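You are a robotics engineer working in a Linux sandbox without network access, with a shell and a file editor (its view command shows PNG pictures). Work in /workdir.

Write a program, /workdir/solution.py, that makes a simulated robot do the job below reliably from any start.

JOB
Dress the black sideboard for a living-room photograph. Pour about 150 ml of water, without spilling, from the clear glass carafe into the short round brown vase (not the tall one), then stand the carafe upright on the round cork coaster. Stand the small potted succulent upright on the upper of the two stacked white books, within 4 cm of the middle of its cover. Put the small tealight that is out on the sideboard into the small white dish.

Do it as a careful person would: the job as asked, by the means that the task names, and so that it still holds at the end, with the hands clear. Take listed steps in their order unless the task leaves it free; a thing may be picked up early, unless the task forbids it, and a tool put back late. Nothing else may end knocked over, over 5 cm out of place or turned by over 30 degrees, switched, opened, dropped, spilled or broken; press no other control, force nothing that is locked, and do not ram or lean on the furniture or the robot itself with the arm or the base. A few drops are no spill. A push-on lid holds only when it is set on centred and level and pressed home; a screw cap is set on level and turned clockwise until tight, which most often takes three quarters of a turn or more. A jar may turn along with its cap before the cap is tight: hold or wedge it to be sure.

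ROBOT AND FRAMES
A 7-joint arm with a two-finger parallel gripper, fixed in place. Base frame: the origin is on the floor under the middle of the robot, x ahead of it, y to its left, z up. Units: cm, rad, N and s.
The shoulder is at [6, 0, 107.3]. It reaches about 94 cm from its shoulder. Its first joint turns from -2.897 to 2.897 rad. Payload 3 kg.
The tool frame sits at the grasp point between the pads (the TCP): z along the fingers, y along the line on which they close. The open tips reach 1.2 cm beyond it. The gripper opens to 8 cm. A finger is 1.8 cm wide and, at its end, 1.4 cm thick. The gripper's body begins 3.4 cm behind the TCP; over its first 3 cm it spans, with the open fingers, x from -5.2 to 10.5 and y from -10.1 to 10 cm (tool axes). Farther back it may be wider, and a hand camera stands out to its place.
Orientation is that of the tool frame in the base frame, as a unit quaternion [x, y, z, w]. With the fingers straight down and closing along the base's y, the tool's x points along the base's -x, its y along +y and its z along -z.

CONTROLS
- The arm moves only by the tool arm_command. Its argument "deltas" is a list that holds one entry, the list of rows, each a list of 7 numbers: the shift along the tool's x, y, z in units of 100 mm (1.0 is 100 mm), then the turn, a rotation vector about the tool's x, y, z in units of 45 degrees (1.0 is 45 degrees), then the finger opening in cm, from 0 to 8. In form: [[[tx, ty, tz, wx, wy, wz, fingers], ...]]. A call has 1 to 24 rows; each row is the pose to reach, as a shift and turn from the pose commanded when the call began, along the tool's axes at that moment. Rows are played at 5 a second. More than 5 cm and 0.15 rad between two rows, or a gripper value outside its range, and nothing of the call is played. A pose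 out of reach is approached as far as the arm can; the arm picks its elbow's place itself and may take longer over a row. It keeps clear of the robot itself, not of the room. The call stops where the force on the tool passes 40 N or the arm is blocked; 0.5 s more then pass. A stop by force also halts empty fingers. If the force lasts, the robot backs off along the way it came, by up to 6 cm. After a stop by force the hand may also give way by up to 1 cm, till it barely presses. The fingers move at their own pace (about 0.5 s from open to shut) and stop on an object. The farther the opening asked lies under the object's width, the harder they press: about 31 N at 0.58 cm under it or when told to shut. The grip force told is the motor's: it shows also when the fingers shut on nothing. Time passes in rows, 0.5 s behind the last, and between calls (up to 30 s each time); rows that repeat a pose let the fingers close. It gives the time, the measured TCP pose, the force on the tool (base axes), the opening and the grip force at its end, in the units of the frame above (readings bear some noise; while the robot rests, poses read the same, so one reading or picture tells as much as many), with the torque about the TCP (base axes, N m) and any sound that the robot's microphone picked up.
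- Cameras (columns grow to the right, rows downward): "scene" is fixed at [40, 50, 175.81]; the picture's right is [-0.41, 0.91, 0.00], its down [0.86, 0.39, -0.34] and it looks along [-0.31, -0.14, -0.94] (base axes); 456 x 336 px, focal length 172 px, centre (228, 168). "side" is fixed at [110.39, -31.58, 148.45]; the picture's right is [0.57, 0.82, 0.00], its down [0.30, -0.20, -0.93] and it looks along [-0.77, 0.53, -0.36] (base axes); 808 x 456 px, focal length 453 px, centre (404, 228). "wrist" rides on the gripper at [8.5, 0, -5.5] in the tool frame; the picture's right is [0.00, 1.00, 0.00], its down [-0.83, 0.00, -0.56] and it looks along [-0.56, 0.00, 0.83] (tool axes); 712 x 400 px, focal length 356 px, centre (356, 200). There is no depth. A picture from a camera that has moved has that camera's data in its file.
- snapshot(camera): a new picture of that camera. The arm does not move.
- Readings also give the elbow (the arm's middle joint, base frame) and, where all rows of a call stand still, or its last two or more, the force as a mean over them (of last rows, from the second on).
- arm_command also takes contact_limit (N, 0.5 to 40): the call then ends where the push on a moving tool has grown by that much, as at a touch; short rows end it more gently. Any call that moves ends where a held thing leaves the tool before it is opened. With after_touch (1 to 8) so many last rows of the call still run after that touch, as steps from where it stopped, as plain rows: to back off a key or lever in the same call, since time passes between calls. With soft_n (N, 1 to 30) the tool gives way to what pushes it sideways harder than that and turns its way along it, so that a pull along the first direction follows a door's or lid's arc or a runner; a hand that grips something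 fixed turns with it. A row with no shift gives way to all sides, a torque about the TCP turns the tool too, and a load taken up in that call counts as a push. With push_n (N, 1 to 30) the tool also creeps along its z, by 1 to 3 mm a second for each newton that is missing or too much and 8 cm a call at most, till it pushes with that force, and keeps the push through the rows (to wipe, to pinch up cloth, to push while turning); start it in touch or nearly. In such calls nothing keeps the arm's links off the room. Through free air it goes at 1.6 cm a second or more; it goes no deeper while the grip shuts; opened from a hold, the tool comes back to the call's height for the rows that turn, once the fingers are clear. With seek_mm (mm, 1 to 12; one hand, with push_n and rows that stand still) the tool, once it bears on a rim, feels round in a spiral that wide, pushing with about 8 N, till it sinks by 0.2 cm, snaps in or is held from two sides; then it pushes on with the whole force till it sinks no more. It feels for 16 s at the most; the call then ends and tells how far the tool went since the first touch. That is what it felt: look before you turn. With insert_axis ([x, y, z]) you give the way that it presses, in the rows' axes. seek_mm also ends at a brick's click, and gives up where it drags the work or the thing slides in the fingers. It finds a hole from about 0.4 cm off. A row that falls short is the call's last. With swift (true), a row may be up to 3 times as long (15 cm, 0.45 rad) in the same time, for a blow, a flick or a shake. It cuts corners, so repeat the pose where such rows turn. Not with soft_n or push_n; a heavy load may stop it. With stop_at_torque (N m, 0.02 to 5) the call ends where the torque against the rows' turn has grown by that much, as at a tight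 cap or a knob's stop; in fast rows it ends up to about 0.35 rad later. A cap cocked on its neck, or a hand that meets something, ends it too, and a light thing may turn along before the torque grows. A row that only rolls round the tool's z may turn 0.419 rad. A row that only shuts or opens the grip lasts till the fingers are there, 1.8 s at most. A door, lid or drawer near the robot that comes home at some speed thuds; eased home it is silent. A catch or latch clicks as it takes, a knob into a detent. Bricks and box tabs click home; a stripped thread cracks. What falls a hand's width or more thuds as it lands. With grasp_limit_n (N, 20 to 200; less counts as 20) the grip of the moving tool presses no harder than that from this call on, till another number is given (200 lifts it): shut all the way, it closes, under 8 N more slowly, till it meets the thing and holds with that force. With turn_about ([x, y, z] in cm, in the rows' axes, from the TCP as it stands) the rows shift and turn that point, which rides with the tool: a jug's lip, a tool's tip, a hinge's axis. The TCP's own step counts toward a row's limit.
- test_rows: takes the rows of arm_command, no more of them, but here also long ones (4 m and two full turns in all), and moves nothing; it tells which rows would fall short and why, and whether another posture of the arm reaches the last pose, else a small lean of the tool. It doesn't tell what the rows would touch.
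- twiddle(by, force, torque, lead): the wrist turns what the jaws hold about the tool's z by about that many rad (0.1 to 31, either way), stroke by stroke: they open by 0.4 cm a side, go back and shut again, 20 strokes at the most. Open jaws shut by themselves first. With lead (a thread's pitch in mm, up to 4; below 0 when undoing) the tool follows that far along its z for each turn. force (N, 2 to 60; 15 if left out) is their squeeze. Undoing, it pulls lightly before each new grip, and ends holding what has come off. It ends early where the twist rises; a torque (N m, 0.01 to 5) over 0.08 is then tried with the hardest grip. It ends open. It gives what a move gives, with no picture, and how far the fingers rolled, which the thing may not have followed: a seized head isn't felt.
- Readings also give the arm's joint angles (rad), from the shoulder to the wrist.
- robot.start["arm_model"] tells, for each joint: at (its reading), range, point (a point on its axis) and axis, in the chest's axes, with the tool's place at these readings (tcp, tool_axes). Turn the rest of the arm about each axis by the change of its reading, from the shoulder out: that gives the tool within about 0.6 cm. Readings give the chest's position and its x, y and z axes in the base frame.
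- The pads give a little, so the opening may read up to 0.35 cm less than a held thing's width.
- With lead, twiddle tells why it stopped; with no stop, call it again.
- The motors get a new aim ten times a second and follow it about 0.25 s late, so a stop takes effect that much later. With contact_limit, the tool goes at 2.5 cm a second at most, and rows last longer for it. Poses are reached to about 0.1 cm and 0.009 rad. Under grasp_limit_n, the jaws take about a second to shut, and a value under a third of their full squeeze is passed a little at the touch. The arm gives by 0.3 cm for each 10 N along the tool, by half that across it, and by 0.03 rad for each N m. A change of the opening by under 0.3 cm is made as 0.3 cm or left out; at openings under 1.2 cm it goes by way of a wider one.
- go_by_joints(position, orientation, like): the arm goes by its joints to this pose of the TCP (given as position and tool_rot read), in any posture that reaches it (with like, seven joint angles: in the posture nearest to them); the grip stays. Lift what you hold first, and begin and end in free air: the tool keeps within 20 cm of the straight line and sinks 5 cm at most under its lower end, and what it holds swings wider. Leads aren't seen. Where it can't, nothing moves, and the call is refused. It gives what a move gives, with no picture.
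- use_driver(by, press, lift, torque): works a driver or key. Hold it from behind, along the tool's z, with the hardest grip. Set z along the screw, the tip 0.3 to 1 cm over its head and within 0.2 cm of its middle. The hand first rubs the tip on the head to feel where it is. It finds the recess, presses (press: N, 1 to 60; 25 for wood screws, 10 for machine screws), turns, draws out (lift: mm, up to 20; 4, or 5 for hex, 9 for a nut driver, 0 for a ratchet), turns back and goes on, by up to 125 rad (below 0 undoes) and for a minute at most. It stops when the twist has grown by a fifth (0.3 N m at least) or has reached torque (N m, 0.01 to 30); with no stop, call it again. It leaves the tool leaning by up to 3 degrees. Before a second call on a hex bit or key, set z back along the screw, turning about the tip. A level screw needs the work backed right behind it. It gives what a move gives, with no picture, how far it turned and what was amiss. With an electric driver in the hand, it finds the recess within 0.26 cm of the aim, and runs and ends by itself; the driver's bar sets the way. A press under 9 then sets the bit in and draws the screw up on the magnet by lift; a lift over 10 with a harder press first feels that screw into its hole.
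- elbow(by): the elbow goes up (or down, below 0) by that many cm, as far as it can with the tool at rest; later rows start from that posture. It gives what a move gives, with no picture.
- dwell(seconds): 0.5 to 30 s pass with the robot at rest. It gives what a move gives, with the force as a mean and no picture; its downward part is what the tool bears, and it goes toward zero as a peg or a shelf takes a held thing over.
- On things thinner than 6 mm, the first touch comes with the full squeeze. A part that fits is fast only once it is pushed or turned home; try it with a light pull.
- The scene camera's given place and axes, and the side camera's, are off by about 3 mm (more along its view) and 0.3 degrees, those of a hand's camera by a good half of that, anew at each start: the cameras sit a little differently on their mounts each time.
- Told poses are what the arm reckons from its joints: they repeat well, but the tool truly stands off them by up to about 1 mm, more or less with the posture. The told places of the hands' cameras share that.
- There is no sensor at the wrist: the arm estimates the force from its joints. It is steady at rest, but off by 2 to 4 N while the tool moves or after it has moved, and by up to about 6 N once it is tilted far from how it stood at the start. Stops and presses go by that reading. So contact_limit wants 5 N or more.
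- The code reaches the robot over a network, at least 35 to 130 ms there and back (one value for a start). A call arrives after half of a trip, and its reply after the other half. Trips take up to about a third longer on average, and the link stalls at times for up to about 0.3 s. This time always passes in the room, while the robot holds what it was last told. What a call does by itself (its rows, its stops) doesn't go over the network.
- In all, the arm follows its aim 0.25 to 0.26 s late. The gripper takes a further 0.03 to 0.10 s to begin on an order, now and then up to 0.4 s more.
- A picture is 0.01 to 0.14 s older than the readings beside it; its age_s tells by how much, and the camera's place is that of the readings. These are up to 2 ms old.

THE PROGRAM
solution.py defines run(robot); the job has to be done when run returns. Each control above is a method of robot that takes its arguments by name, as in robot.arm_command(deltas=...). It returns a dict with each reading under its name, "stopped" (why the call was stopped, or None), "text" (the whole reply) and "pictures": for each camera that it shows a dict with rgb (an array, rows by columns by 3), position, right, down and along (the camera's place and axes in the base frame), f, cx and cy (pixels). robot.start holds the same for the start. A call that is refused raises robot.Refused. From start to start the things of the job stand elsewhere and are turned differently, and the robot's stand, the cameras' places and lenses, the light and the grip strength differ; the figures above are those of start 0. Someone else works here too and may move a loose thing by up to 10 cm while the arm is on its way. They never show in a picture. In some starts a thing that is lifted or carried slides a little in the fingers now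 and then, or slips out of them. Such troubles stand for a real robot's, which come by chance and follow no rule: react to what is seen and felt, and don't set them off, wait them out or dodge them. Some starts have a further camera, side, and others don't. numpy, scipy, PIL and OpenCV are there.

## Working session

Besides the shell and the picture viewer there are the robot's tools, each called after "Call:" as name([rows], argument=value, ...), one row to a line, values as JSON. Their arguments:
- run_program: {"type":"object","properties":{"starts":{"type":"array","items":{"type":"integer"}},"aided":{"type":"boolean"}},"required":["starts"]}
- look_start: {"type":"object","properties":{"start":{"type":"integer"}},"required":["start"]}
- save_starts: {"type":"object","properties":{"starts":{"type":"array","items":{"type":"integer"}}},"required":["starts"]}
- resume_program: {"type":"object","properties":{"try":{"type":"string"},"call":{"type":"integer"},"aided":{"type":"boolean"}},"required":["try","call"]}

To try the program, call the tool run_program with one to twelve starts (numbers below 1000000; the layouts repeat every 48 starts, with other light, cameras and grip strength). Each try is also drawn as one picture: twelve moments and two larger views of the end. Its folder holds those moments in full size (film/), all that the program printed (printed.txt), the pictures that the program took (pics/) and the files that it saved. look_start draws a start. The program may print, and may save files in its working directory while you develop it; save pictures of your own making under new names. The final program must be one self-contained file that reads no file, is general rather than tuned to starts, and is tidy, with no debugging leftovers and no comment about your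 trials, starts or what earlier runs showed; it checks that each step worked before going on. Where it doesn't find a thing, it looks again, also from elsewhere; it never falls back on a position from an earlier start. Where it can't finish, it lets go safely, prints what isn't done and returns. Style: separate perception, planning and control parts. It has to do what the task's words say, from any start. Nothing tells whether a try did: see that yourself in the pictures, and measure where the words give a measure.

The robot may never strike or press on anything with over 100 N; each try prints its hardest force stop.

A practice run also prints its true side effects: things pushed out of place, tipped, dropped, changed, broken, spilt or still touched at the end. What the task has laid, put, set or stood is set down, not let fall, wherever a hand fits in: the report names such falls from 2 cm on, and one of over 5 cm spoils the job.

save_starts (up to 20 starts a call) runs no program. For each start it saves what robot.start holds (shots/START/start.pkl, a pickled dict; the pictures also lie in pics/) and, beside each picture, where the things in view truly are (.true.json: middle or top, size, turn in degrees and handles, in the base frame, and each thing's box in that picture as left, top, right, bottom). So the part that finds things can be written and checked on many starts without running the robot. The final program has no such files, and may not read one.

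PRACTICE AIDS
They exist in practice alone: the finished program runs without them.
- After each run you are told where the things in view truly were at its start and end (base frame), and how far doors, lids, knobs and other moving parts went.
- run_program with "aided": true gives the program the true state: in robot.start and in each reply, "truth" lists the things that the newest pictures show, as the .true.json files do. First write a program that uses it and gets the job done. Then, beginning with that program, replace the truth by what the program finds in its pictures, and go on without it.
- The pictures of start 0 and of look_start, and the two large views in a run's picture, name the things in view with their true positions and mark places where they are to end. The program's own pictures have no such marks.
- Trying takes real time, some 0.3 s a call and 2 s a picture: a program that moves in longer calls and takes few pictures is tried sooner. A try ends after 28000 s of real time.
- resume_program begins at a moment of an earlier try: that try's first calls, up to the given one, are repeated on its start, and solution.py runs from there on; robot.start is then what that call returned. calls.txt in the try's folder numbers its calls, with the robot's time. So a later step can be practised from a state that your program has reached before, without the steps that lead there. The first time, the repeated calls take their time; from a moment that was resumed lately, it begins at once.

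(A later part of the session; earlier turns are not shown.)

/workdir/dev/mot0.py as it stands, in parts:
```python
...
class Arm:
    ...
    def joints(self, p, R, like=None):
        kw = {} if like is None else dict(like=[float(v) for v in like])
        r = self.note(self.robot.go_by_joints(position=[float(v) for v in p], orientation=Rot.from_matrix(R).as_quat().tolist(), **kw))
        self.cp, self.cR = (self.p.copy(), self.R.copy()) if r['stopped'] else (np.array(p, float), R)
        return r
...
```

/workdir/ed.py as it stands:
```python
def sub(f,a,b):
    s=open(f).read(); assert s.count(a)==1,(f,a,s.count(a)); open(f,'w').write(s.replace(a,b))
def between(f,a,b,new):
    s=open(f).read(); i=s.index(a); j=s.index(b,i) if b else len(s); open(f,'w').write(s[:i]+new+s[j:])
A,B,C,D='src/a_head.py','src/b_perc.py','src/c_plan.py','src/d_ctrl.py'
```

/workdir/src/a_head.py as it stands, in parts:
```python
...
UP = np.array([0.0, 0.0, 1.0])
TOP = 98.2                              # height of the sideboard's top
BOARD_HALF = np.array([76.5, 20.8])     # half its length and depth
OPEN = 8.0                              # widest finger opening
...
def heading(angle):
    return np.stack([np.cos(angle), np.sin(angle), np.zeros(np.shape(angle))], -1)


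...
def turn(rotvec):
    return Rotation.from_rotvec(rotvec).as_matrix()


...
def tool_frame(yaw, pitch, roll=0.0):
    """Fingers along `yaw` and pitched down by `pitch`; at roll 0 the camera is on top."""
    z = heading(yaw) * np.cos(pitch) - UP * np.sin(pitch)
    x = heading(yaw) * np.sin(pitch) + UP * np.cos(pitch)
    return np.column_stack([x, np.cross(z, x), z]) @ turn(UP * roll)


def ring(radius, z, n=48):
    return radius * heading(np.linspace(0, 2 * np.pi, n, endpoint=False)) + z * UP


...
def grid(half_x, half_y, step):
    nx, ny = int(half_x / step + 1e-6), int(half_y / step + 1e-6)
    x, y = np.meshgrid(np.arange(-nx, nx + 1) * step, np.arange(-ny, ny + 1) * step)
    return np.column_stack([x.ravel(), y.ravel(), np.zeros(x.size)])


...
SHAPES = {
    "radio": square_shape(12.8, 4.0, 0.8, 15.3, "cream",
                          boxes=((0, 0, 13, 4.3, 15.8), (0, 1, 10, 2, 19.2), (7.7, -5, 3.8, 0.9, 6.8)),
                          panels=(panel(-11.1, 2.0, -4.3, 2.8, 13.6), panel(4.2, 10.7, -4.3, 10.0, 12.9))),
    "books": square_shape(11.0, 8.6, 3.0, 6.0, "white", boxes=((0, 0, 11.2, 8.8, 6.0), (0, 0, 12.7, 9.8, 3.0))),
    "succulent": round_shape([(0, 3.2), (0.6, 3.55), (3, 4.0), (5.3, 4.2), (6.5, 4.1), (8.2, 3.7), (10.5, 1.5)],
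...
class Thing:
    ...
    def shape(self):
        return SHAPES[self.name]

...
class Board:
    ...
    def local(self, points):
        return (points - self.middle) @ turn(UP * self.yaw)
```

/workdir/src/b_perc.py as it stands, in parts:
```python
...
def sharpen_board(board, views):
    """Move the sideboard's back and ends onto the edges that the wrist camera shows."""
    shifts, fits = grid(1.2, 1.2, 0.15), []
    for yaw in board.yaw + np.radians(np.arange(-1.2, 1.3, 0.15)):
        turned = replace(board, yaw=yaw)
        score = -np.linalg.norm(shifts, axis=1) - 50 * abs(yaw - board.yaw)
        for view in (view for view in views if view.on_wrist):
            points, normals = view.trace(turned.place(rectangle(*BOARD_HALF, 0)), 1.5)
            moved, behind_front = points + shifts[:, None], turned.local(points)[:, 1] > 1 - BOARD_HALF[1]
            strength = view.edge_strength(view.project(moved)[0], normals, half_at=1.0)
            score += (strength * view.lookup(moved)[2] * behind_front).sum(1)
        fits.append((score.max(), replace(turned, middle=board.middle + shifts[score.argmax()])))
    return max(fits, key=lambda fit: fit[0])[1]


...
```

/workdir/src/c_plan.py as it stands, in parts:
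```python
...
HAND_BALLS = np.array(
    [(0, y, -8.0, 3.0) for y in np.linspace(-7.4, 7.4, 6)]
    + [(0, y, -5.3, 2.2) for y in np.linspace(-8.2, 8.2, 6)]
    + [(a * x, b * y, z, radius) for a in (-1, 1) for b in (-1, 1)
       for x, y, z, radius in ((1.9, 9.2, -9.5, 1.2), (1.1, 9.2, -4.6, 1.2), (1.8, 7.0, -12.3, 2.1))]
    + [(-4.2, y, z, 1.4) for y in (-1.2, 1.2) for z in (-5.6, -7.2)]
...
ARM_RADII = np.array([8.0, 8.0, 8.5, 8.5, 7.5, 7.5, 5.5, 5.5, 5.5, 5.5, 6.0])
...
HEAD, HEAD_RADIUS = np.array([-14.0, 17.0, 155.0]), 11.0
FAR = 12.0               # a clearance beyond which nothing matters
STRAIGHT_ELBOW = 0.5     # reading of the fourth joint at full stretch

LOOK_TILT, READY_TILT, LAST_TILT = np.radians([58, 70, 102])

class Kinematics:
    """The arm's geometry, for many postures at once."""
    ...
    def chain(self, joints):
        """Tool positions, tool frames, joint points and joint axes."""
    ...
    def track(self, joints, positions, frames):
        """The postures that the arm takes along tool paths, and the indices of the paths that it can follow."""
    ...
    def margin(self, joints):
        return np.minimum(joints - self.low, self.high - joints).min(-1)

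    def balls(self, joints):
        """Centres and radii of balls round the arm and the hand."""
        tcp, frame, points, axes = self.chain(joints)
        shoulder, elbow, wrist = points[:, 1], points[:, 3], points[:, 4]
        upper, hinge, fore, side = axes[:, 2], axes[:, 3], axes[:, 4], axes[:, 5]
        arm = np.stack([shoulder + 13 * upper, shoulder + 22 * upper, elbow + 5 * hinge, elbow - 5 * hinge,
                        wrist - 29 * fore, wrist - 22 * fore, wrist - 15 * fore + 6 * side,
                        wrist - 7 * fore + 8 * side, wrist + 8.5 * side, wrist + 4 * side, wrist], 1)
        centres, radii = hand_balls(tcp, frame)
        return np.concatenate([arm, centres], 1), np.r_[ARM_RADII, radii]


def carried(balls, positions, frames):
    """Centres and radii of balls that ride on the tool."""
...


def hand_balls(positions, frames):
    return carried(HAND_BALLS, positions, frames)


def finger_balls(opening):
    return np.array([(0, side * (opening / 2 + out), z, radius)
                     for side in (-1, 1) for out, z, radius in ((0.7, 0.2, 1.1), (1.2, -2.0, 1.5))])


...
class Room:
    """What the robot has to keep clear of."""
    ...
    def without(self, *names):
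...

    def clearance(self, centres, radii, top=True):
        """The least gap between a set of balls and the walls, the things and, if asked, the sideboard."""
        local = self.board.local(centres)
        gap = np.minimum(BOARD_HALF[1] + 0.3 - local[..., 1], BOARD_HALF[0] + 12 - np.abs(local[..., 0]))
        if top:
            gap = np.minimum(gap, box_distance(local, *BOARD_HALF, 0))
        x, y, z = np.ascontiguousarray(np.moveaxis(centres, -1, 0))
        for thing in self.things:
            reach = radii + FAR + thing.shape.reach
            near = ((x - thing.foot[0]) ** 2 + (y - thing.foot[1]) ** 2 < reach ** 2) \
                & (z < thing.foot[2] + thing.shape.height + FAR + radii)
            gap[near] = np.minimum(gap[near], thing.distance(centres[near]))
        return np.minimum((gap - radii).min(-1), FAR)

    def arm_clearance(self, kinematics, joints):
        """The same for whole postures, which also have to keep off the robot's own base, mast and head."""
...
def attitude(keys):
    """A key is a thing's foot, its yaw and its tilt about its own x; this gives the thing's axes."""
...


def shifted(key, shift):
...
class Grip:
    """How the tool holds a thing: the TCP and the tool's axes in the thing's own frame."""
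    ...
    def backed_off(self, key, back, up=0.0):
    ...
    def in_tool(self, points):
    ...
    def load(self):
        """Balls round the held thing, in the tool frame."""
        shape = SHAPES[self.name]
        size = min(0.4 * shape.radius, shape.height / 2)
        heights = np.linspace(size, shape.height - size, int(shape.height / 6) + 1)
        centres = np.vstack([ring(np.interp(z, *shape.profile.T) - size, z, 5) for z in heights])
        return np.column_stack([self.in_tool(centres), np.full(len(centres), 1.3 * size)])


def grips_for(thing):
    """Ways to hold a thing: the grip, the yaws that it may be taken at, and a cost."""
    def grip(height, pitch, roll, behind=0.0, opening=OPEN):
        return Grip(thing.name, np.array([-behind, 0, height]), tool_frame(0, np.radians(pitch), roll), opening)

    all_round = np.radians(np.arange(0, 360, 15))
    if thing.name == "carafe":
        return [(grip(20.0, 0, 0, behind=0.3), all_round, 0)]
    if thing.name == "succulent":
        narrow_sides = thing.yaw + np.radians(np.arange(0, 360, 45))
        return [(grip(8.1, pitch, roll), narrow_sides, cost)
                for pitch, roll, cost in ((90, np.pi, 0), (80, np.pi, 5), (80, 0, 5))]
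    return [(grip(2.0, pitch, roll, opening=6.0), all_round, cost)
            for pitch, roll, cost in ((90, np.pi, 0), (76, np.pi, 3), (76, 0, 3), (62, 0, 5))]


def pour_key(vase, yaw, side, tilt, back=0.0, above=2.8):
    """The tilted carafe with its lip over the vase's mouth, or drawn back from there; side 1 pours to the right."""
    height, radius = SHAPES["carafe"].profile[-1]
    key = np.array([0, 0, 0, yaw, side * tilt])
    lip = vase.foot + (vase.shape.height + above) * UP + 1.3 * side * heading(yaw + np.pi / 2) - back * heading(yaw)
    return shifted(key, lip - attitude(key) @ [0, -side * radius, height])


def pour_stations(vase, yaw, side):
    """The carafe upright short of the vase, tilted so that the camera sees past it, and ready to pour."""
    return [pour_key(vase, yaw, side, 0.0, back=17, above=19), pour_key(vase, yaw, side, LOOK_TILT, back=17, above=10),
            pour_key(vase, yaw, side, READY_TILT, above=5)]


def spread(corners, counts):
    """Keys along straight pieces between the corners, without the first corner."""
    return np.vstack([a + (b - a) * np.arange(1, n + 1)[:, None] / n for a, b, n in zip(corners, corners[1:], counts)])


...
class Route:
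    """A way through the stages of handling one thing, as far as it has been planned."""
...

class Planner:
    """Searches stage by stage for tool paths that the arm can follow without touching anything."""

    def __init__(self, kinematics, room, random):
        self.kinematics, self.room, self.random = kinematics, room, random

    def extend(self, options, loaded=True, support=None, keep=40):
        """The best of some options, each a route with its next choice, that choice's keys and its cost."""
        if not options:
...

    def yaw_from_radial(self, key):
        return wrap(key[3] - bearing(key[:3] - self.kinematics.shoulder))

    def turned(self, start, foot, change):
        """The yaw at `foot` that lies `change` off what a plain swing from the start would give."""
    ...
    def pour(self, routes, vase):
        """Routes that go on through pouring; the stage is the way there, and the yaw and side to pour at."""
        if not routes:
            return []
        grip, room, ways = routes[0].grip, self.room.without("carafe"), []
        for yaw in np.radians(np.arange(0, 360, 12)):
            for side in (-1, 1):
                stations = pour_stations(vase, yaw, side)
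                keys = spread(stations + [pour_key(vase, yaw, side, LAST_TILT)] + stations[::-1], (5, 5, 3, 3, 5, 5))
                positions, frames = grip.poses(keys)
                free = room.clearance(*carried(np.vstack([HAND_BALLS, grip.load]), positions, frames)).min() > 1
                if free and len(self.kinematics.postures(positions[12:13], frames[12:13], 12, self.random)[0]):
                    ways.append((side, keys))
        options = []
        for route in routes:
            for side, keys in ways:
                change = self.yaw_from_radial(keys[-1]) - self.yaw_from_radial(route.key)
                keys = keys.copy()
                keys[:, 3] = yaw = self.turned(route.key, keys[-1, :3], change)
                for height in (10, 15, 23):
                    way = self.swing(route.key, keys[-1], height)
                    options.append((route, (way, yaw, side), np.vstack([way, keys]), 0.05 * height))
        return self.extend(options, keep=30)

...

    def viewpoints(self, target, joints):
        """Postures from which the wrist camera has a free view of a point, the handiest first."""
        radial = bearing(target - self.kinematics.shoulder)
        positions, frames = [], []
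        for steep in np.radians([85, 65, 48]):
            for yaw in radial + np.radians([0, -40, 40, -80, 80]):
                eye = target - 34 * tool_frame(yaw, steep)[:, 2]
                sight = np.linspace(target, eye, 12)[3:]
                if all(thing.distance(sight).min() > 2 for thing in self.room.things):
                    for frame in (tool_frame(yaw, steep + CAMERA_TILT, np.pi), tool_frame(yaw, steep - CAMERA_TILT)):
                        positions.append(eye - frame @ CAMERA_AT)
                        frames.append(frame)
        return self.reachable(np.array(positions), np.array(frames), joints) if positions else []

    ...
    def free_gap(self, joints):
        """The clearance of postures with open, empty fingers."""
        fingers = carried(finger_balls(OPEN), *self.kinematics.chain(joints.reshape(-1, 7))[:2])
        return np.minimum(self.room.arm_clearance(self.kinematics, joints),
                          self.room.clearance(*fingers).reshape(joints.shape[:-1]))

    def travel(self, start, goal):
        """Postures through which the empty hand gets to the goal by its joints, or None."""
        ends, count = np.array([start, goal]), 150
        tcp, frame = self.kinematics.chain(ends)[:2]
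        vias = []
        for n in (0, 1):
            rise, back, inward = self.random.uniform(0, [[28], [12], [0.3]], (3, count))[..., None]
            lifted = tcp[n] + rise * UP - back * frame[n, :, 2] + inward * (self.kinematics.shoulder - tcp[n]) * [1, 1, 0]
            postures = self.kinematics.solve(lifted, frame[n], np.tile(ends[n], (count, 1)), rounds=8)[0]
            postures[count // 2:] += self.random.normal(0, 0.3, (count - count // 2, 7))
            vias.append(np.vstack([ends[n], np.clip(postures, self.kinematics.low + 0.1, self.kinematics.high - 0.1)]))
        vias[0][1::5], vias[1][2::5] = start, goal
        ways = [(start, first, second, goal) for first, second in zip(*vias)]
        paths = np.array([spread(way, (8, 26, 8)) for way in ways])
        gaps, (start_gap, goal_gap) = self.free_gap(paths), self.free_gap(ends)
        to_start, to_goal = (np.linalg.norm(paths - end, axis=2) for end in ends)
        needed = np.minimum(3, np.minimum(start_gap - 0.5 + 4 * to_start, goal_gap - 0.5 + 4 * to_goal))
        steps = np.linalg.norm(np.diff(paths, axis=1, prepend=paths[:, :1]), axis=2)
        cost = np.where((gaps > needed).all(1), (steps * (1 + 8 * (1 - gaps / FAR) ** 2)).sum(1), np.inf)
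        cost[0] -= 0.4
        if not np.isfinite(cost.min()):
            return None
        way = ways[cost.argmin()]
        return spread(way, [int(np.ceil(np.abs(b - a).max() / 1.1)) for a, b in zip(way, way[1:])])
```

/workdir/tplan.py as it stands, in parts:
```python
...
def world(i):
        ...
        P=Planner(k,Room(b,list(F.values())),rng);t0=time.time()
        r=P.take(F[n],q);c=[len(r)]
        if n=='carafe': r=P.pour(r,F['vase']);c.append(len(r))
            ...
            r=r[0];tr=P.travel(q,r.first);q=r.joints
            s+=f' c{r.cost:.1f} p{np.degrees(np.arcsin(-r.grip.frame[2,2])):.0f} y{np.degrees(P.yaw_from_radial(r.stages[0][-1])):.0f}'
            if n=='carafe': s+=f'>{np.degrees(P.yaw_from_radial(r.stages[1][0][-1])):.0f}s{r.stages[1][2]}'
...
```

View /workdir/v/a.jpg

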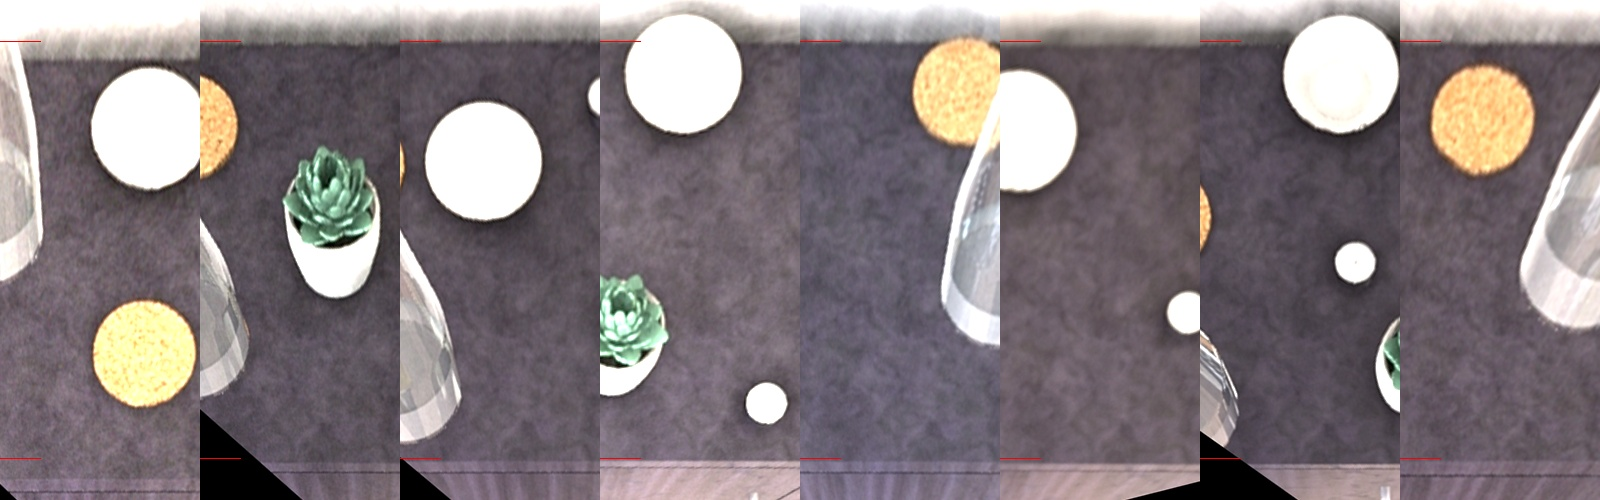

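```bash
cd /workdir && python3 - <<'E'
from ed import *
sub(B,'''    shifts, fits = grid(1.2, 1.2, 0.15), []
    for yaw in board.yaw + np.radians(np.arange(-1.2, 1.3, 0.15)):
''','''    shifts, fits = grid(3.0, 3.0, 0.25), []
    for yaw in board.yaw + np.radians(np.arange(-1.6, 1.7, 0.2)):
''')
sub(C,'BOARD_HALF[1] + 0.3 - local[..., 1], BOARD_HALF[0] + 12 - np.abs(local[..., 0])','WALLS[1] - local[..., 1], WALLS[0] - np.abs(local[..., 0])')
sub(C,'FAR = 12.0 ','WALLS = BOARD_HALF + [13.0, 2.4]  # from the middle of the sideboard, along and across it\nFAR = 12.0 ')
between(C,'    if thing.name == "succulent":\n        narrow','def pour_key','''    if thing.name == "succulent":
        narrow_sides = thing.yaw + np.radians(np.arange(0, 360, 45))
        return [(grip(8.1, pitch, roll), narrow_sides, cost)
                for pitch, roll, cost in ((90, np.pi, 0), (81, np.pi, 8), (81, 0, 8))]
    return [(grip(1.9, pitch, roll, opening=6.0), all_round, cost)
            for pitch, roll, cost in ((90, np.pi, 0), (80, np.pi, 2), (70, np.pi, 4), (75, 0, 4), (60, 0, 6))]


''')
between(C,'class Planner:','    def yaw_from_radial','''def tightness(gaps):
    return np.maximum(1 - gaps / 4, 0) ** 2 + np.maximum(1 - gaps / 1.5, 0) ** 2


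class Planner:
    """Searches stage by stage for tool paths that the arm can follow without touching anything."""

    def __init__(self, kinematics, room, random):
        self.kinematics, self.room, self.random = kinematics, room, random

    def hand_gap(self, grip, keys, loaded=True, support=None):
        """The clearance of the hand, its fingers and what they hold."""
        poses, room = grip.poses(keys), self.room.without(grip.name)
        tips = np.vstack([finger_balls(grip.opening)] + [grip.load] * loaded)
        return np.minimum(room.clearance(*carried(HAND_BALLS, *poses)),
                          room.without(support).clearance(*carried(tips, *poses), top=False))

    def extend(self, options, keep, loaded=True, support=None):
        """The best of some options, each a route with its next choice, that choice's keys and its cost."""
        if not options:
            return []
        routes, choices, keys, costs = zip(*options)
        grip, keys = routes[0].grip, np.array(keys)
        postures, alive = self.kinematics.track(np.array([route.joints for route in routes]), *grip.poses(keys))
        strain = np.maximum(1 - self.kinematics.margin(postures) / 0.35, 0) ** 2
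        effort = np.array([routes[i].cost + costs[i] for i in alive]) + 3 * strain.max(1) + 3 * strain.mean(1) \\
            + 0.2 * np.abs(np.diff(postures, axis=1)).max(2).sum(1)
        best, order = {}, np.argsort(effort)
        for batch in (order[n:n + 40] for n in range(0, len(order), 40)):
            if sum(route.cost < effort[batch[0]] + 2 for route in best.values()) >= keep:
                break
            gaps = np.minimum(self.room.without(grip.name).arm_clearance(self.kinematics, postures[batch]),
                              self.hand_gap(grip, keys[alive[batch]], loaded, support))
            totals = effort[batch] + 4 * tightness(gaps).max(1) + 10 * tightness(gaps).mean(1)
            for n, gap, cost in zip(batch, gaps, totals):
                i, kind = alive[n], tuple(np.rint(postures[n, -1] / 0.5))
                free = gap.min() > 0.3 or (loaded and gap.min() > -0.5 and gap[3:].min() > 0.3)
                if free and (kind not in best or cost < best[kind].cost):
                    best[kind] = replace(routes[i], joints=postures[n, -1], key=keys[i, -1], cost=cost,
                                         stages=routes[i].stages + (choices[i],))
        return sorted(best.values(), key=lambda route: route.cost)[:keep]

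    def handle(self, thing, joints, rest):
        """The best whole route for a thing, or None; `rest` takes routes on from the grasp to their end."""
        found = []
        for grip, yaws, cost in grips_for(thing):
            if not any(route.cost < cost + 3 for route in found):
                found += rest(self.take(thing, grip, yaws, joints, cost))
        return min(found, key=lambda route: route.cost, default=None)

    def take(self, thing, grip, yaws, joints, cost):
        """Routes that come in on a thing; the stage is its keys at the stand-off, close by and at the grasp."""
        stand_offs = ((18, 3), (10, 14)) if thing.name == "carafe" else ((17, 0), (6, 6))
        grasps = np.array([np.r_[thing.foot, yaw, 0] for yaw in yaws])
        ways = [(grip.backed_off(key, *far), grip.backed_off(key, 6), key)
                for key in grasps[self.hand_gap(grip, grasps, loaded=False) > 0.3] for far in stand_offs]
        if not ways:
            return []
        options = []
        for posture, i in zip(*self.kinematics.postures(*grip.poses(np.array(ways)[:, 0]), 24, self.random)):
            extra = cost + 2 * (i % 2) + 0.15 * np.abs(posture - joints).max()
            options.append((Route(grip, posture, posture, ways[i][0]), ways[i],
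                            spread(ways[i][:1] + ways[i], (1, 4, 3)), extra))
        return self.extend(options, keep=50 if thing.name == "carafe" else 16, loaded=False)

    def swing(self, start, end, height, inward=0.0):
        """Keys that rise to a height above the top, swing round the shoulder, bent inward, and sink to the end."""
        ends = np.array([start, end])
        ends[:, 2] = np.maximum(ends[:, 2], TOP + height)
        out, share = (ends[:, :2] - self.kinematics.shoulder[:2]) @ [1, 1j], np.arange(1, 19) / 18
        arc = out[0] * (out[1] / out[0]) ** share
        arc *= 1 - inward * (1 - (2 * share - 1) ** 4) / np.abs(arc)
        across = spread(ends, (len(share),))
        across[:, :2] = np.column_stack([arc.real, arc.imag]) + self.kinematics.shoulder[:2]
        return np.vstack([spread((start, ends[0]), (3,)), across, spread((ends[1], end), (3,))])

    def swings(self, grip, start, end, support=None, keep=3):
        """The lowest swings on which the hand is free, if possible above the sideboard, with their costs."""
        ways = np.array([self.swing(start, end, height, inward)
                         for height in (3, 6, 10, 14, 22, 29) for inward in (0, 9, 18, -7)])
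        gaps = self.hand_gap(grip, ways[:, 2:-2], support=support)
        beyond = (np.abs(self.room.board.local(ways[..., :3])[..., :2]) > BOARD_HALF).any(2)
        length = np.linalg.norm(np.diff(ways[..., :3], axis=1), axis=2).sum(1)
        costs = 0.1 * (ways[..., 2].mean(1) - TOP) + 2 * beyond.mean(1) + 0.02 * length
        totals = (costs + 4 * tightness(gaps).max(1) + 10 * tightness(gaps).mean(1)).round(6)
        return [(ways[i], costs[i]) for i in np.unique(totals, return_index=True)[1] if gaps[i, 1:].min() > 0.3][:keep]

''')
between(C,'        grip, room, ways = routes[0].grip','    def viewpoints','''        grip, pours = routes[0].grip, []
        for yaw in np.radians(np.arange(0, 360, 12)):
            for side in (-1, 1):
                stations = pour_stations(vase, yaw, side)
                keys = spread(stations + [pour_key(vase, yaw, side, LAST_TILT)] + stations[::-1], (5, 5, 3, 3, 5, 5))
                if self.hand_gap(grip, keys).min() > 1 \\
                        and len(self.kinematics.postures(*grip.poses(keys[12:13]), 12, self.random)[0]):
                    pours.append((side, keys))
        options = []
        for start, group in grouped(routes):
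            for side, keys in pours:
                change = self.yaw_from_radial(keys[-1]) - self.yaw_from_radial(start)
                keys = keys.copy()
                keys[:, 3] = yaw = self.turned(start, keys[-1, :3], change)
                for way, cost in self.swings(grip, start, keys[-1], keep=2):
                    options += [(route, (way, yaw, side), np.vstack([way, keys]), cost) for route in group]
        return self.extend(options, keep=30)

    def put(self, routes, spot, support, leeway=0.0):
        """Routes that go on to set the thing on a spot and leave it; the stage is the way to just above the spot."""
        options = []
        for start, group in grouped(routes):
            grip, ends = group[0].grip, []
            for change in np.radians(np.arange(-180, 181, 15)):
                shifts = np.vstack([np.zeros(3), ring(leeway, 0, 8)])
                keys = np.array([np.r_[spot + shift, self.turned(start, spot, change), 0] for shift in shifts])
                gaps = self.hand_gap(grip, keys, loaded=False, support=support)
                costs = 8 * tightness(gaps) + 2.5 * shifts.any(1)
                if gaps[costs.argmin()] > 0.3:
                    ends.append((costs.min() + 0.5 * abs(change), keys[costs.argmin()], 2.5 * (costs.argmin() > 0)))
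            for _, end, aside in sorted(ends, key=lambda entry: entry[0])[:9]:
                over = shifted(end, 4 * UP)
                down_and_away = spread((over, end, grip.backed_off(end, 8)), (1, 3))
                for way, cost in self.swings(grip, start, over, support):
                    options += [(route, way, np.vstack([way, down_and_away]), cost + aside) for route in group]
        return self.extend(options, keep=1, support=support, empty_steps=4)

''')
sub(C,'def extend(self, options, keep, loaded=True, support=None):','def extend(self, options, keep, support=None, empty_steps=0):')
sub(C,'''            gaps = np.minimum(self.room.without(grip.name).arm_clearance(self.kinematics, postures[batch]),
                              self.hand_gap(grip, keys[alive[batch]], loaded, support))
''','''            gaps = np.minimum(self.room.without(grip.name).arm_clearance(self.kinematics, postures[batch]),
                              self.hand_gap(grip, keys[alive[batch]], loaded, support))
''')
sub(C,'''        best, order = {}, np.argsort(effort)
''','''        best, order, loaded = {}, np.argsort(effort), np.arange(keys.shape[1])[::-1] >= empty_steps
''')
sub(C,'(loaded and gap.min()','(loaded[0] and gap.min()')
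sub(C,'else 16, loaded=False)','else 16, empty_steps=8)')
sub(C,'''        tips = np.vstack([finger_balls(grip.opening)] + [grip.load] * loaded)
        return np.minimum(room.clearance(*carried(HAND_BALLS, *poses)),
                          room.without(support).clearance(*carried(tips, *poses), top=False))
''','''        gaps = np.minimum(room.clearance(*carried(HAND_BALLS, *poses)),
                          room.without(support).clearance(*carried(finger_balls(grip.opening), *poses), top=False))
        if np.any(loaded):
            load_gaps = room.without(support).clearance(*carried(grip.load, *poses), top=False)
            gaps = np.minimum(gaps, np.where(loaded, load_gaps, FAR))
        return gaps
''')
between(C,'        """Centres and radii of balls round the arm and the hand."""','        shoulder, elbow','''        """Centres and radii of balls round the arm, from the shoulder to the wrist."""
        points, axes = self.chain(joints)[2:]
''')
sub(C,'''        centres, radii = hand_balls(tcp, frame)
        return np.concatenate([arm, centres], 1), np.r_[ARM_RADII, radii]
''','''        return arm, ARM_RADII
''')
between(C,'def hand_balls','def finger_balls','')
between(C,'        fingers = carried(finger_balls(OPEN)','    def travel','''        hand = carried(np.vstack([HAND_BALLS, finger_balls(OPEN)]), *self.kinematics.chain(joints.reshape(-1, 7))[:2])
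        return np.minimum(self.room.arm_clearance(self.kinematics, joints),
                          self.room.clearance(*hand).reshape(joints.shape[:-1]))

''')
sub(C,'def tightness(gaps):','''def grouped(routes):
    """Routes by the key that they end at."""
    groups = {}
    for route in routes:
        groups.setdefault(tuple(route.key.round(3)), []).append(route)
    return [(group[0].key, group) for group in groups.values()]


def tightness(gaps):''')
between('tplan.py',"        r=P.take(","            s+=f' c{",'''        lee={'coaster':.4,'books':1.5,'dish':.8}[sup]
        r=P.handle(F[n],q,lambda r:P.put(P.pour(r,F['vase']) if n=='carafe' else r,F[sup].foot+h*UP,sup,lee))
        s+=f' | {n[:3]}'
        if r:
            tr=P.travel(q,r.first);q=r.joints
            s+=f' g{P.hand_gap(r.grip,r.stages[0][-1][None],False)[0]:.1f},{P.hand_gap(r.grip,shifted(r.stages[-1][-1],-4*UP)[None],False,sup)[0]:.1f}'
''')
E
export OMP_NUM_THREADS=1 OPENBLAS_NUM_THREADS=1; (python3 tp.py "i<36" w36.pkl > v/tp36.txt 2>&1 &) ; python3 tp.py "i>50" w12.pkl | cut -c1-30; sleep 70; (python3 tplan.py "i<18" > v/p1.txt 2>&1 &) ; timeout 400 python3 tplan.py "i>=18" > v/p2.txt 2>&1; cat v/p1.txt v/p2.txt
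```

```text
101 -44.8 [ 19.6 -54.6]  radi 
104 -44.7 [ 19.7 -55. ]  radi 
106 -45.1 [ 19.8 -59.8]  radi 
111 -90.2 [ 10.7 -57.9]  radi 
114 -45.0 [ 20.4 -60.1]  radi 
115 -89.9 [ 10.6 -53.5]  radi 
117 -45.0 [  9.8 -50.1]  radi 
120 -45.0 [ 10.1 -60. ]  radi 
128 -90.0 [ 10.6 -53.4]  radi 
131 -90.2 [ 10.9 -52.9]  radi 
96 -44.8 [ 10.  -54.9]  radi 0
97 -89.8 [ 10.6 -48.7]  radi 0
0 | car FAIL 0s | suc g10.6,11.2 c1.9 p90 y-38>-53 h10 tr1 1s | tea g2.9,3.0 c2.8 p90 y46>61 h4 tr3 1s
1 | car FAIL 0s | suc g11.2,10.6 c2.2 p90 y0>-30 h10 tr2 1s | tea g4.7,2.6 c3.0 p90 y-12>138 h4 tr3 2s
2 | car FAIL 0s | suc g11.2,11.2 c2.1 p90 y-81>-81 h10 tr1 1s | tea g1.0,2.0 c15.0 p70 y33>48 h14 tr4 1s
3 | car FAIL 0s | suc g11.2,9.4 c2.0 p90 y-33>-3 h10 tr1 1s | tea g5.0,2.6 c3.6 p90 y-49>-79 h4 tr4 2s
4 | car FAIL 0s | suc g7.5,10.7 c2.0 p90 y13>-2 h10 tr1 1s | tea g0.7,2.9 c11.5 p80 y13>13 h4 tr3 2s
5 | car FAIL 0s | suc FAIL 0s | tea g4.9,3.0 c5.6 p90 y23>-22 h22 tr4 2s
6 | car FAIL 1s | suc g10.9,10.9 c2.2 p90 y17>-43 h10 tr1 1s | tea g4.3,2.1 c4.0 p90 y13>148 h4 tr2 1s
7 | car FAIL 0s | suc g8.1,10.0 c2.0 p90 y-57>-72 h10 tr1 1s | tea g5.0,3.0 c1.9 p90 y28>28 h4 tr3 1s
8 | car FAIL 1s | suc g4.5,11.0 c2.1 p90 y-42>-42 h10 tr1 1s | tea g4.8,3.0 c1.5 p90 y-26>-41 h4 tr3 1s
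9 | car FAIL 0s | suc g6.1,11.2 c2.1 p90 y-75>-90 h10 tr1 1s | tea FAIL 0s
10 | car FAIL 0s | suc g8.4,11.2 c2.4 p90 y-43>-28 h10 tr1 1s | tea g1.7,2.9 c7.8 p80 y-37>53 h4 tr3 2s
11 | car FAIL 1s | suc g11.2,11.2 c2.2 p90 y-68>-98 h10 tr1 1s | tea g5.0,3.0 c2.6 p90 y-63>57 h4 tr2 1s
12 | car FAIL 0s | suc g8.4,11.2 c2.0 p90 y26>11 h10 tr1 1s | tea g4.9,2.9 c4.3 p80 y-18>-3 h4 tr2 3s
13 | car FAIL 0s | suc g4.7,11.2 c2.2 p90 y-15>-15 h10 tr1 1s | tea g5.0,2.6 c3.8 p90 y45>-75 h4 tr2 2s
14 | car FAIL 0s | suc g3.8,10.3 c2.3 p90 y-23>-23 h10 tr1 1s | tea g4.9,2.6 c4.7 p80 y-14>-29 h4 tr3 3s
15 | car FAIL 0s | suc g9.1,11.2 c1.9 p90 y-31>-76 h10 tr1 1s | tea g4.9,2.9 c5.2 p80 y-85>5 h4 tr3 2s
16 | car FAIL 0s | suc g11.2,10.4 c2.1 p90 y-35>-20 h10 tr1 1s | tea g5.0,3.0 c2.1 p90 y-17>-47 h4 tr3 2s
17 | car FAIL 0s | suc g9.7,11.2 c2.0 p90 y-38>-8 h10 tr1 1s | tea g4.4,2.4 c3.5 p90 y-4>-109 h4 tr3 1s
18 | car FAIL 0s | suc g6.7,10.7 c2.8 p90 y15>15 h10 tr3 1s | tea g4.9,2.1 c4.8 p80 y-18>-33 h4 tr1 2s
19 | car FAIL 0s | suc g3.2,11.2 c3.2 p90 y30>-15 h10 tr1 1s | tea g2.9,3.0 c3.0 p90 y-39>66 h4 tr3 1s
20 | car FAIL 0s | suc g8.6,11.2 c2.1 p90 y-54>-69 h10 tr1 1s | tea g3.8,3.0 c3.2 p90 y4>124 h4 tr3 1s
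21 | car FAIL 0s | suc g7.6,7.9 c2.1 p90 y-26>-26 h10 tr1 1s | tea g3.1,1.4 c10.0 p70 y18>48 h6 tr2 4s
22 | car FAIL 0s | suc g11.2,10.3 c2.5 p90 y45>-15 h10 tr1 1s | tea g1.2,2.7 c11.1 p70 y-42>-42 h10 tr3 2s
23 | car FAIL 1s | suc g8.7,11.2 c2.4 p90 y-56>-71 h10 tr1 1s | tea g4.7,2.0 c3.6 p90 y-14>136 h4 tr2 1s
24 | car FAIL 0s | suc g3.2,8.5 c2.8 p90 y-38>-38 h10 tr1 1s | tea FAIL 0s
25 | car FAIL 0s | suc g8.4,10.7 c2.3 p90 y28>-32 h10 tr1 1s | tea g5.0,1.7 c4.3 p90 y8>143 h4 tr3 2s
26 | car FAIL 0s | suc g11.2,9.6 c1.9 p90 y-10>5 h10 tr1 1s | tea g1.0,2.6 c12.7 p70 y31>-44 h4 tr2 1s
27 | car FAIL 0s | suc g8.0,6.4 c1.8 p90 y12>12 h10 tr1 1s | tea g3.1,3.0 c1.9 p90 y-95>-110 h4 tr3 1s
28 | car FAIL 0s | suc g11.0,11.2 c2.0 p90 y6>21 h10 tr1 1s | tea g3.2,1.9 c9.0 p70 y56>41 h14 tr3 7s
29 | car FAIL 0s | suc g10.3,11.2 c2.1 p90 y-9>-24 h10 tr1 1s | tea g1.1,2.7 c12.5 p70 y36>-39 h4 tr2 1s
30 | car FAIL 0s | suc g8.7,9.2 c2.0 p90 y-51>-36 h10 tr2 1s | tea g4.3,3.0 c1.8 p90 y8>38 h4 tr2 1s
31 | car FAIL 0s | suc g5.1,11.0 c2.7 p90 y-58>-73 h10 tr1 1s | tea g1.5,2.9 c9.2 p80 y-64>101 h10 tr3 3s
32 | car FAIL 0s | suc g9.3,11.2 c2.1 p90 y-61>-46 h10 tr1 1s | tea g2.4,2.7 c7.1 p70 y41>11 h4 tr4 1s
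33 | car FAIL 0s | suc g11.2,11.2 c2.1 p90 y1>-14 h10 tr1 1s | tea g2.8,2.0 c7.2 p80 y-29>61 h4 tr2 4s
34 | car FAIL 0s | suc g7.8,11.2 c2.0 p90 y-83>-83 h10 tr1 1s | tea g4.9,1.8 c6.1 p80 y-81>84 h4 tr1 2s
35 | car FAIL 0s | suc g4.7,11.2 c2.2 p90 y16>1 h10 tr1 1s | tea g3.2,2.7 c4.5 p80 y16>46 h4 tr2 2s
```

```bash
cd /workdir && cat > t7.py <<'E'
from tplan import *
d,b,F=world(1);k=Kinematics(d);P=Planner(k,Room(b,[F['vase']]),rng)
g=grips_for(F['carafe'])[0][0];v=F['vase'];st=pour_stations(v,0.7,-1)
keys = spread(st + [pour_key(v,0.7,-1, LAST_TILT)] + st[::-1], (5, 5, 3, 3, 5, 5))
print(P.hand_gap(g,keys),P.hand_gap(g,keys,False))
print([ (a,P.hand_gap(g,pour_key(v,.7,-1,np.radians(a))[None])[0].round(1)) for a in (70,80,90,95,100)])
for i,n in ((5,'succulent'),(9,'tealight'),(24,'tealight'),(4,'tealight')):
    d,b,F=world(i);k=Kinematics(d);P=Planner(k,Room(b,list(F.values())),rng)
    print(i,(F[n].foot-F['radio'].foot)@turn(UP*F['radio'].yaw),np.linalg.norm(F[n].foot[:2]-[6,0]))
    for g,y,c in grips_for(F[n]):
        y=b.yaw+np.radians(np.arange(0,360,15))
        print(c,P.hand_gap(g,np.array([np.r_[F[n].foot,a,0] for a in y]),False))
E
python3 t7.py
```

```text
[ 7.1  9.1 11.4 12.  12.  11.3  8.3  5.5  3.4  1.   1.1  1.6  2.7  1.6  1.1  1.   3.4  5.5  8.3 11.3 12.  12.  11.4  9.1  7.1  5.2] [12.  12.  12.  12.  12.  11.3  8.3  5.5  3.4  1.   1.1  1.6  2.7  1.6  1.1  1.   3.4  5.5  8.3 11.3 12.  12.  12.  12.  12.  12. ]
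[(70, np.float64(-0.1)), (80, np.float64(0.7)), (90, np.float64(1.6)), (95, np.float64(2.1)), (100, np.float64(2.6))]
5 [-19.5  -2.2   0. ] 60.51005548798605
0 [ 0.9  0.7  0.9  0.3 -1.4 -2.7 -3.9 -3.9 -3.2 -1.9 -0.3 -2.6 -3.  -3.  -3.  -2.5 -1.4 -2.7 -3.9 -3.9 -3.2 -1.9 -0.1  0.7]
8 [ 1.8  1.6  1.7  1.5 -0.3 -2.  -3.8 -4.  -3.5 -2.5 -1.2 -2.3 -4.5 -4.5 -4.  -1.8 -2.5 -3.1 -3.9 -3.7 -2.8 -1.4  0.9  1.6]
8 [-1.6 -1.6 -1.6 -1.6 -0.3 -2.  -3.8 -4.  -3.5 -2.5 -1.2 -0.3 -0.2 -0.3 -0.1 -0.8 -2.5 -3.1 -3.9 -3.7 -2.8 -1.4 -0.8 -1.6]
9 [-10.1  -7.9   0. ] 59.84315770653552
0 [-5.8 -3.9 -3.2 -2.4 -2.  -2.2 -2.  -2.2 -3.9 -5.5 -5.9 -6.6 -5.8 -3.9 -3.8 -5.5 -5.9 -5.4 -4.9 -3.1 -3.9 -5.5 -5.9 -6.6]
2 [-4.4 -3.3 -2.2 -1.  -1.1 -1.2 -1.  -1.2 -2.5 -4.4 -5.3 -6.3 -6.8 -5.2 -4.3 -6.2 -5.6 -4.5 -4.3 -4.2 -5.3 -5.7 -6.5 -6.3]
4 [-3.4 -2.  -1.2 -0.2 -0.2 -0.1  0.2 -0.1 -1.8 -3.8 -5.4 -6.1 -6.8 -6.5 -5.1 -5.7 -5.  -5.7 -5.4 -5.2 -5.5 -6.6 -7.1 -5.3]
4 [-3.8 -2.7 -2.7 -4.1 -5.  -5.5 -5.5 -3.7 -2.2 -4.1 -5.4 -6.2 -6.8 -5.9 -4.6 -4.  -3.9 -4.2 -4.3 -4.6 -5.  -6.1 -6.9 -5.8]
6 [-2.6 -1.7 -1.5 -2.3 -2.8 -3.  -3.  -3.  -2.8 -3.3 -5.  -5.9 -6.9 -7.  -5.5 -5.6 -6.6 -7.2 -7.3 -5.9 -6.6 -7.1 -6.  -4.5]
24 [ 5.5 -8.3  0. ] 82.5597113730506
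0 [-6.4 -6.2 -5.4 -5.1 -3.5 -1.8 -1.6 -1.8 -3.1 -4.1 -5.3 -6.1 -6.4 -6.2 -5.4 -5.1 -5.5 -5.9 -5.3 -5.8 -6.  -5.1 -5.3 -6.1]
2 [-6.4 -5.9 -5.4 -4.  -2.1 -0.8 -0.6 -0.7 -1.4 -3.2 -4.7 -5.8 -6.4 -6.5 -6.1 -5.3 -4.9 -4.9 -4.3 -4.8 -6.  -5.8 -6.1 -6.5]
4 [-6.4 -5.7 -5.  -3.4 -1.4  0.3  0.4  0.3 -0.6 -2.5 -3.9 -5.6 -6.4 -6.8 -6.8 -6.2 -5.1 -5.2 -5.5 -5.2 -5.4 -6.1 -6.7 -6.9]
4 [-6.4 -5.8 -5.2 -3.7 -4.5 -5.  -5.1 -5.1 -4.6 -3.7 -4.3 -5.7 -6.4 -6.7 -6.5 -5.7 -5.4 -4.6 -3.9 -4.  -4.6 -5.6 -6.4 -6.7]
6 [-6.4 -5.5 -4.6 -2.8 -2.4 -2.6 -2.6 -2.6 -2.4 -1.9 -3.3 -4.9 -6.3 -7.1 -7.2 -7.1 -6.2 -6.7 -6.9 -6.7 -6.1 -7.  -7.2 -7.2]
4 [ -6.2 -11.6   0. ] 66.69219978895687
0 [-3.1 -3.3 -2.8 -1.7 -0.1  0.4  0.2  0.2 -0.2 -1.8 -2.9 -3.3 -3.1 -3.3 -2.8 -1.8 -3.1 -3.7 -3.8 -3.7 -3.  -1.8 -2.9 -3.3]
2 [-3.1 -2.8 -2.  -0.6  0.7  0.3  0.1  0.2  0.6 -0.7 -2.1 -2.9 -3.1 -3.7 -3.6 -2.9 -3.9 -4.7 -4.8 -4.7 -3.9 -2.9 -3.7 -3.7]
4 [-3.1 -2.6 -1.6  0.   0.4  0.1  0.   0.2  0.7 -0.1 -1.7 -2.7 -3.2 -4.1 -4.4 -3.9 -4.5 -5.4 -5.5 -5.4 -4.  -4.  -4.4 -4.1]
4 [-3.1 -2.7 -1.8 -0.4 -1.3 -1.8 -1.8 -1.8 -1.2 -0.4 -1.9 -2.8 -3.1 -3.9 -4.  -3.4 -2.5 -1.3 -1.2 -1.4 -2.6 -3.5 -4.  -3.9]
6 [-3.1 -2.4 -1.1  0.7  0.2 -0.1 -0.1  0.2  0.7  0.5 -1.3 -2.5 -3.2 -4.5 -5.1 -5.2 -5.  -4.9 -5.2 -4.9 -5.  -5.2 -5.1 -4.1]
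```

```bash
cd /workdir && python3 - <<'E'
from ed import *
between(C,'def grips_for','def spread','''def grips_for(thing):
    """Ways to hold a thing: the grip, the yaws that it may be taken at, and a cost."""
    def grip(height, pitch, roll, behind, opening=OPEN):
        return Grip(thing.name, np.array([-behind, 0, height]), tool_frame(0, np.radians(pitch), roll), opening)

    if thing.name == "carafe":
        return [(grip(20.0, 0, 0, 0.3), np.radians(np.arange(0, 360, 15)), 0)]
    if thing.name == "succulent":
        # The pot is wider than the fingers open; the base of the rosette fits across its narrow sides.
        return [(grip(8.1, *lean), thing.yaw + np.radians(np.arange(0, 360, 45)), cost) for *lean, cost in
                ((90, np.pi, 0, 0), (90, np.pi, 0.7, 5), (82, np.pi, 0.5, 10), (82, 0, 0.5, 10))]
    return [(grip(1.9, *lean, opening=5.6), np.radians(np.arange(0, 360, 12)), cost) for *lean, cost in
            ((90, np.pi, 0, 0), (80, np.pi, 0.2, 2), (71, np.pi, 0.5, 4), (75, 0, 0.3, 4), (63, np.pi, 0.65, 6),
             (60, 0, 0.6, 6))]


def pour_key(vase, yaw, side, tilt, back=0.0, up=0.0):
    """The tilted carafe with its lip over the vase's mouth, or drawn back from there; side 1 pours to the right."""
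    height, radius = SHAPES["carafe"].profile[-1]
    key = np.array([0, 0, 0, yaw, side * tilt])
    over_mouth = vase.shape.height + 2.7 + 5.2 * np.cos(tilt) + up
    lip = vase.foot + over_mouth * UP + 1.3 * side * heading(yaw + np.pi / 2) - back * heading(yaw)
    return shifted(key, lip - attitude(key) @ [0, -side * radius, height])


def pour_stations(vase, yaw, side):
    """The carafe upright short of the vase, tilted so that the camera sees past it, and ready to pour."""
    return [pour_key(vase, yaw, side, 0.0, back=17, up=11), pour_key(vase, yaw, side, LOOK_TILT, back=17, up=5),
            pour_key(vase, yaw, side, READY_TILT, up=2)]


''')
sub(C,'''        gaps = np.minimum(room.clearance(*carried(HAND_BALLS, *poses)),
                          room.without(support).clearance(*carried(finger_balls(grip.opening), *poses), top=False))
        if np.any(loaded):
            load_gaps = room.without(support).clearance(*carried(grip.load, *poses), top=False)
            gaps = np.minimum(gaps, np.where(loaded, load_gaps, FAR))
        return gaps
''','''        gaps = room.clearance(*carried(HAND_BALLS, *poses))
        for balls, when in ((grip.load, loaded), (finger_balls(grip.opening), np.logical_not(loaded))):
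            if np.any(when):
                tips = room.without(support).clearance(*carried(balls, *poses), top=False)
                gaps = np.minimum(gaps, np.where(when, tips, FAR))
        return gaps
''')
sub(C,'"""Balls round the held thing, in the tool frame."""','"""Balls round the held thing and the fingers on it, in the tool frame."""')
sub(C,'''        return np.column_stack([self.in_tool(centres), np.full(len(centres), 1.3 * size)])
''','''        balls = np.column_stack([self.in_tool(centres), np.full(len(centres), 1.3 * size)])
        return np.vstack([balls, finger_balls(HELD_WIDTHS[self.name][1])])
''')
sub(C,'LOOK_TILT, READY_TILT, LAST_TILT =','HELD_WIDTHS = {"carafe": (6.3, 7.4), "succulent": (7.4, 7.87), "tealight": (3.2, 4.1)}  # openings of a sound grip\nLOOK_TILT, READY_TILT, LAST_TILT =')
E
export OMP_NUM_THREADS=1 OPENBLAS_NUM_THREADS=1;  (python3 tplan.py "i<18" > v/p1.txt 2>&1 &) ; timeout 500 python3 tplan.py "i>=18" > v/p2.txt 2>&1; sleep 10; cat v/p1.txt v/p2.txt
```

```text
0 | car FAIL 0s | suc g10.6,11.2 c1.9 p90 y-38>-53 h10 tr1 1s | tea g3.0,3.0 c2.8 p90 y49>49 h4 tr3 1s
1 | car FAIL 0s | suc g11.2,10.6 c2.2 p90 y0>-30 h10 tr1 1s | tea g4.9,2.1 c6.1 p80 y-0>150 h4 tr2 3s
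2 | car FAIL 0s | suc g11.2,11.2 c2.1 p90 y-81>-81 h10 tr1 1s | tea g1.7,2.1 c11.1 p63 y36>51 h4 tr5 1s
3 | car FAIL 0s | suc g11.2,9.4 c2.0 p90 y-33>-3 h10 tr1 1s | tea g5.0,2.5 c3.8 p90 y32>-58 h4 tr2 2s
4 | car FAIL 0s | suc g7.5,10.7 c2.0 p90 y13>-2 h10 tr1 1s | tea g1.0,2.7 c10.8 p71 y70>40 h6 tr5 3s
5 | car FAIL 0s | suc FAIL 0s | tea g4.4,3.0 c5.2 p90 y17>-28 h22 tr3 2s
6 | car FAIL 0s | suc g10.9,10.9 c2.2 p90 y17>-43 h10 tr1 1s | tea g2.8,2.4 c5.0 p90 y-20>145 h4 tr2 2s
7 | car FAIL 0s | suc g8.1,10.0 c2.0 p90 y-57>-72 h10 tr1 1s | tea g4.5,3.0 c1.9 p90 y22>22 h4 tr4 1s
8 | car FAIL 0s | suc g4.5,11.0 c2.1 p90 y-42>-42 h10 tr2 1s | tea g4.8,3.0 c1.5 p90 y-26>-41 h4 tr3 2s
9 | car FAIL 0s | suc g6.1,11.2 c2.1 p90 y-75>-90 h10 tr1 1s | tea g1.6,2.1 c12.7 p63 y41>-34 h4 tr4 1s
10 | car FAIL 0s | suc g8.4,11.2 c2.4 p90 y-43>-28 h10 tr1 1s | tea g1.9,2.9 c7.2 p80 y-37>53 h4 tr3 3s
11 | car FAIL 1s | suc g11.2,11.2 c2.2 p90 y-68>-98 h10 tr1 1s | tea g5.0,2.9 c2.9 p90 y9>54 h4 tr3 2s
12 | car FAIL 0s | suc g8.4,11.2 c2.0 p90 y26>11 h10 tr1 1s | tea g4.7,2.7 c7.4 p71 y90>-30 h4 tr3 6s
13 | car FAIL 0s | suc g4.7,11.2 c2.2 p90 y-15>-15 h10 tr1 1s | tea g5.0,2.6 c4.3 p90 y30>-75 h4 tr2 2s
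14 | car FAIL 0s | suc g3.8,10.3 c2.3 p90 y-23>-23 h10 tr1 1s | tea g4.9,2.4 c4.9 p80 y-29>-29 h4 tr2 3s
15 | car FAIL 0s | suc g9.1,11.2 c1.9 p90 y-31>-76 h10 tr1 1s | tea g5.0,2.1 c3.4 p90 y-4>11 h4 tr2 1s
16 | car FAIL 0s | suc g11.2,10.4 c2.1 p90 y-35>-35 h10 tr1 1s | tea g5.0,3.0 c2.1 p90 y19>-41 h4 tr2 2s
17 | car FAIL 0s | suc g9.7,11.2 c2.0 p90 y-38>-8 h10 tr1 1s | tea g4.4,2.1 c3.7 p90 y-4>-34 h4 tr2 1s
18 | car FAIL 0s | suc g6.7,10.7 c2.8 p90 y15>15 h10 tr3 1s | tea g4.9,2.2 c4.6 p80 y-18>-33 h4 tr1 2s
19 | car FAIL 0s | suc g3.2,11.2 c3.2 p90 y30>-15 h10 tr1 1s | tea g2.9,3.0 c3.0 p90 y-39>66 h4 tr3 1s
20 | car FAIL 0s | suc g8.6,11.2 c2.1 p90 y-54>-69 h10 tr1 1s | tea g3.1,3.0 c3.0 p90 y-2>103 h4 tr3 1s
21 | car FAIL 0s | suc g7.6,7.9 c2.1 p90 y-26>-26 h10 tr1 1s | tea g3.2,1.7 c9.3 p60 y81>51 h4 tr3 6s
22 | car FAIL 0s | suc g11.2,10.3 c2.5 p90 y45>-15 h10 tr1 1s | tea g1.4,2.7 c9.7 p71 y-42>18 h4 tr3 3s
23 | car FAIL 0s | suc g8.7,11.2 c2.4 p90 y-56>-71 h10 tr1 1s | tea g3.9,1.5 c4.2 p90 y-20>55 h4 tr2 1s
24 | car FAIL 0s | suc g3.2,8.5 c2.8 p90 y-38>-38 h10 tr1 1s | tea g1.2,2.1 c19.1 p63 y38>38 h10 tr2 1s
25 | car FAIL 0s | suc g8.4,11.2 c2.3 p90 y28>-2 h10 tr1 1s | tea g4.2,1.7 c4.6 p90 y-7>143 h6 tr3 2s
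26 | car FAIL 0s | suc g11.2,9.6 c1.9 p90 y-10>5 h10 tr1 1s | tea g1.3,2.7 c11.3 p71 y37>-38 h4 tr3 2s
27 | car FAIL 0s | suc g8.0,6.4 c1.8 p90 y12>12 h10 tr1 1s | tea g2.3,3.0 c2.4 p90 y-80>-20 h4 tr3 1s
28 | car FAIL 0s | suc g11.0,11.2 c2.0 p90 y6>21 h10 tr1 1s | tea g3.6,1.8 c8.9 p71 y53>38 h14 tr2 7s
29 | car FAIL 0s | suc g10.3,11.2 c2.1 p90 y-9>-24 h10 tr1 1s | tea g1.5,2.7 c10.8 p71 y30>-30 h4 tr3 1s
30 | car FAIL 0s | suc g8.7,9.2 c2.0 p90 y-51>-36 h10 tr1 1s | tea g4.0,3.0 c1.8 p90 y5>35 h4 tr2 1s
31 | car FAIL 0s | suc g5.1,11.0 c2.7 p90 y-58>-73 h10 tr1 1s | tea g1.7,2.9 c8.8 p80 y-67>68 h14 tr4 2s
32 | car FAIL 0s | suc g11.2,11.2 c2.1 p90 y-16>-16 h10 tr1 1s | tea g2.7,2.7 c6.7 p71 y41>11 h4 tr4 2s
33 | car FAIL 0s | suc g11.2,11.2 c2.1 p90 y1>-14 h10 tr1 1s | tea g2.9,1.9 c7.3 p80 y-29>61 h4 tr2 5s
34 | car FAIL 0s | suc g9.3,10.5 c2.0 p90 y-38>-38 h10 tr1 1s | tea g4.9,2.0 c6.5 p80 y-69>81 h4 tr1 3s
35 | car FAIL 0s | suc g4.5,11.2 c2.2 p90 y-29>-44 h10 tr1 1s | tea g3.4,2.9 c4.4 p80 y22>52 h4 tr4 1s
```

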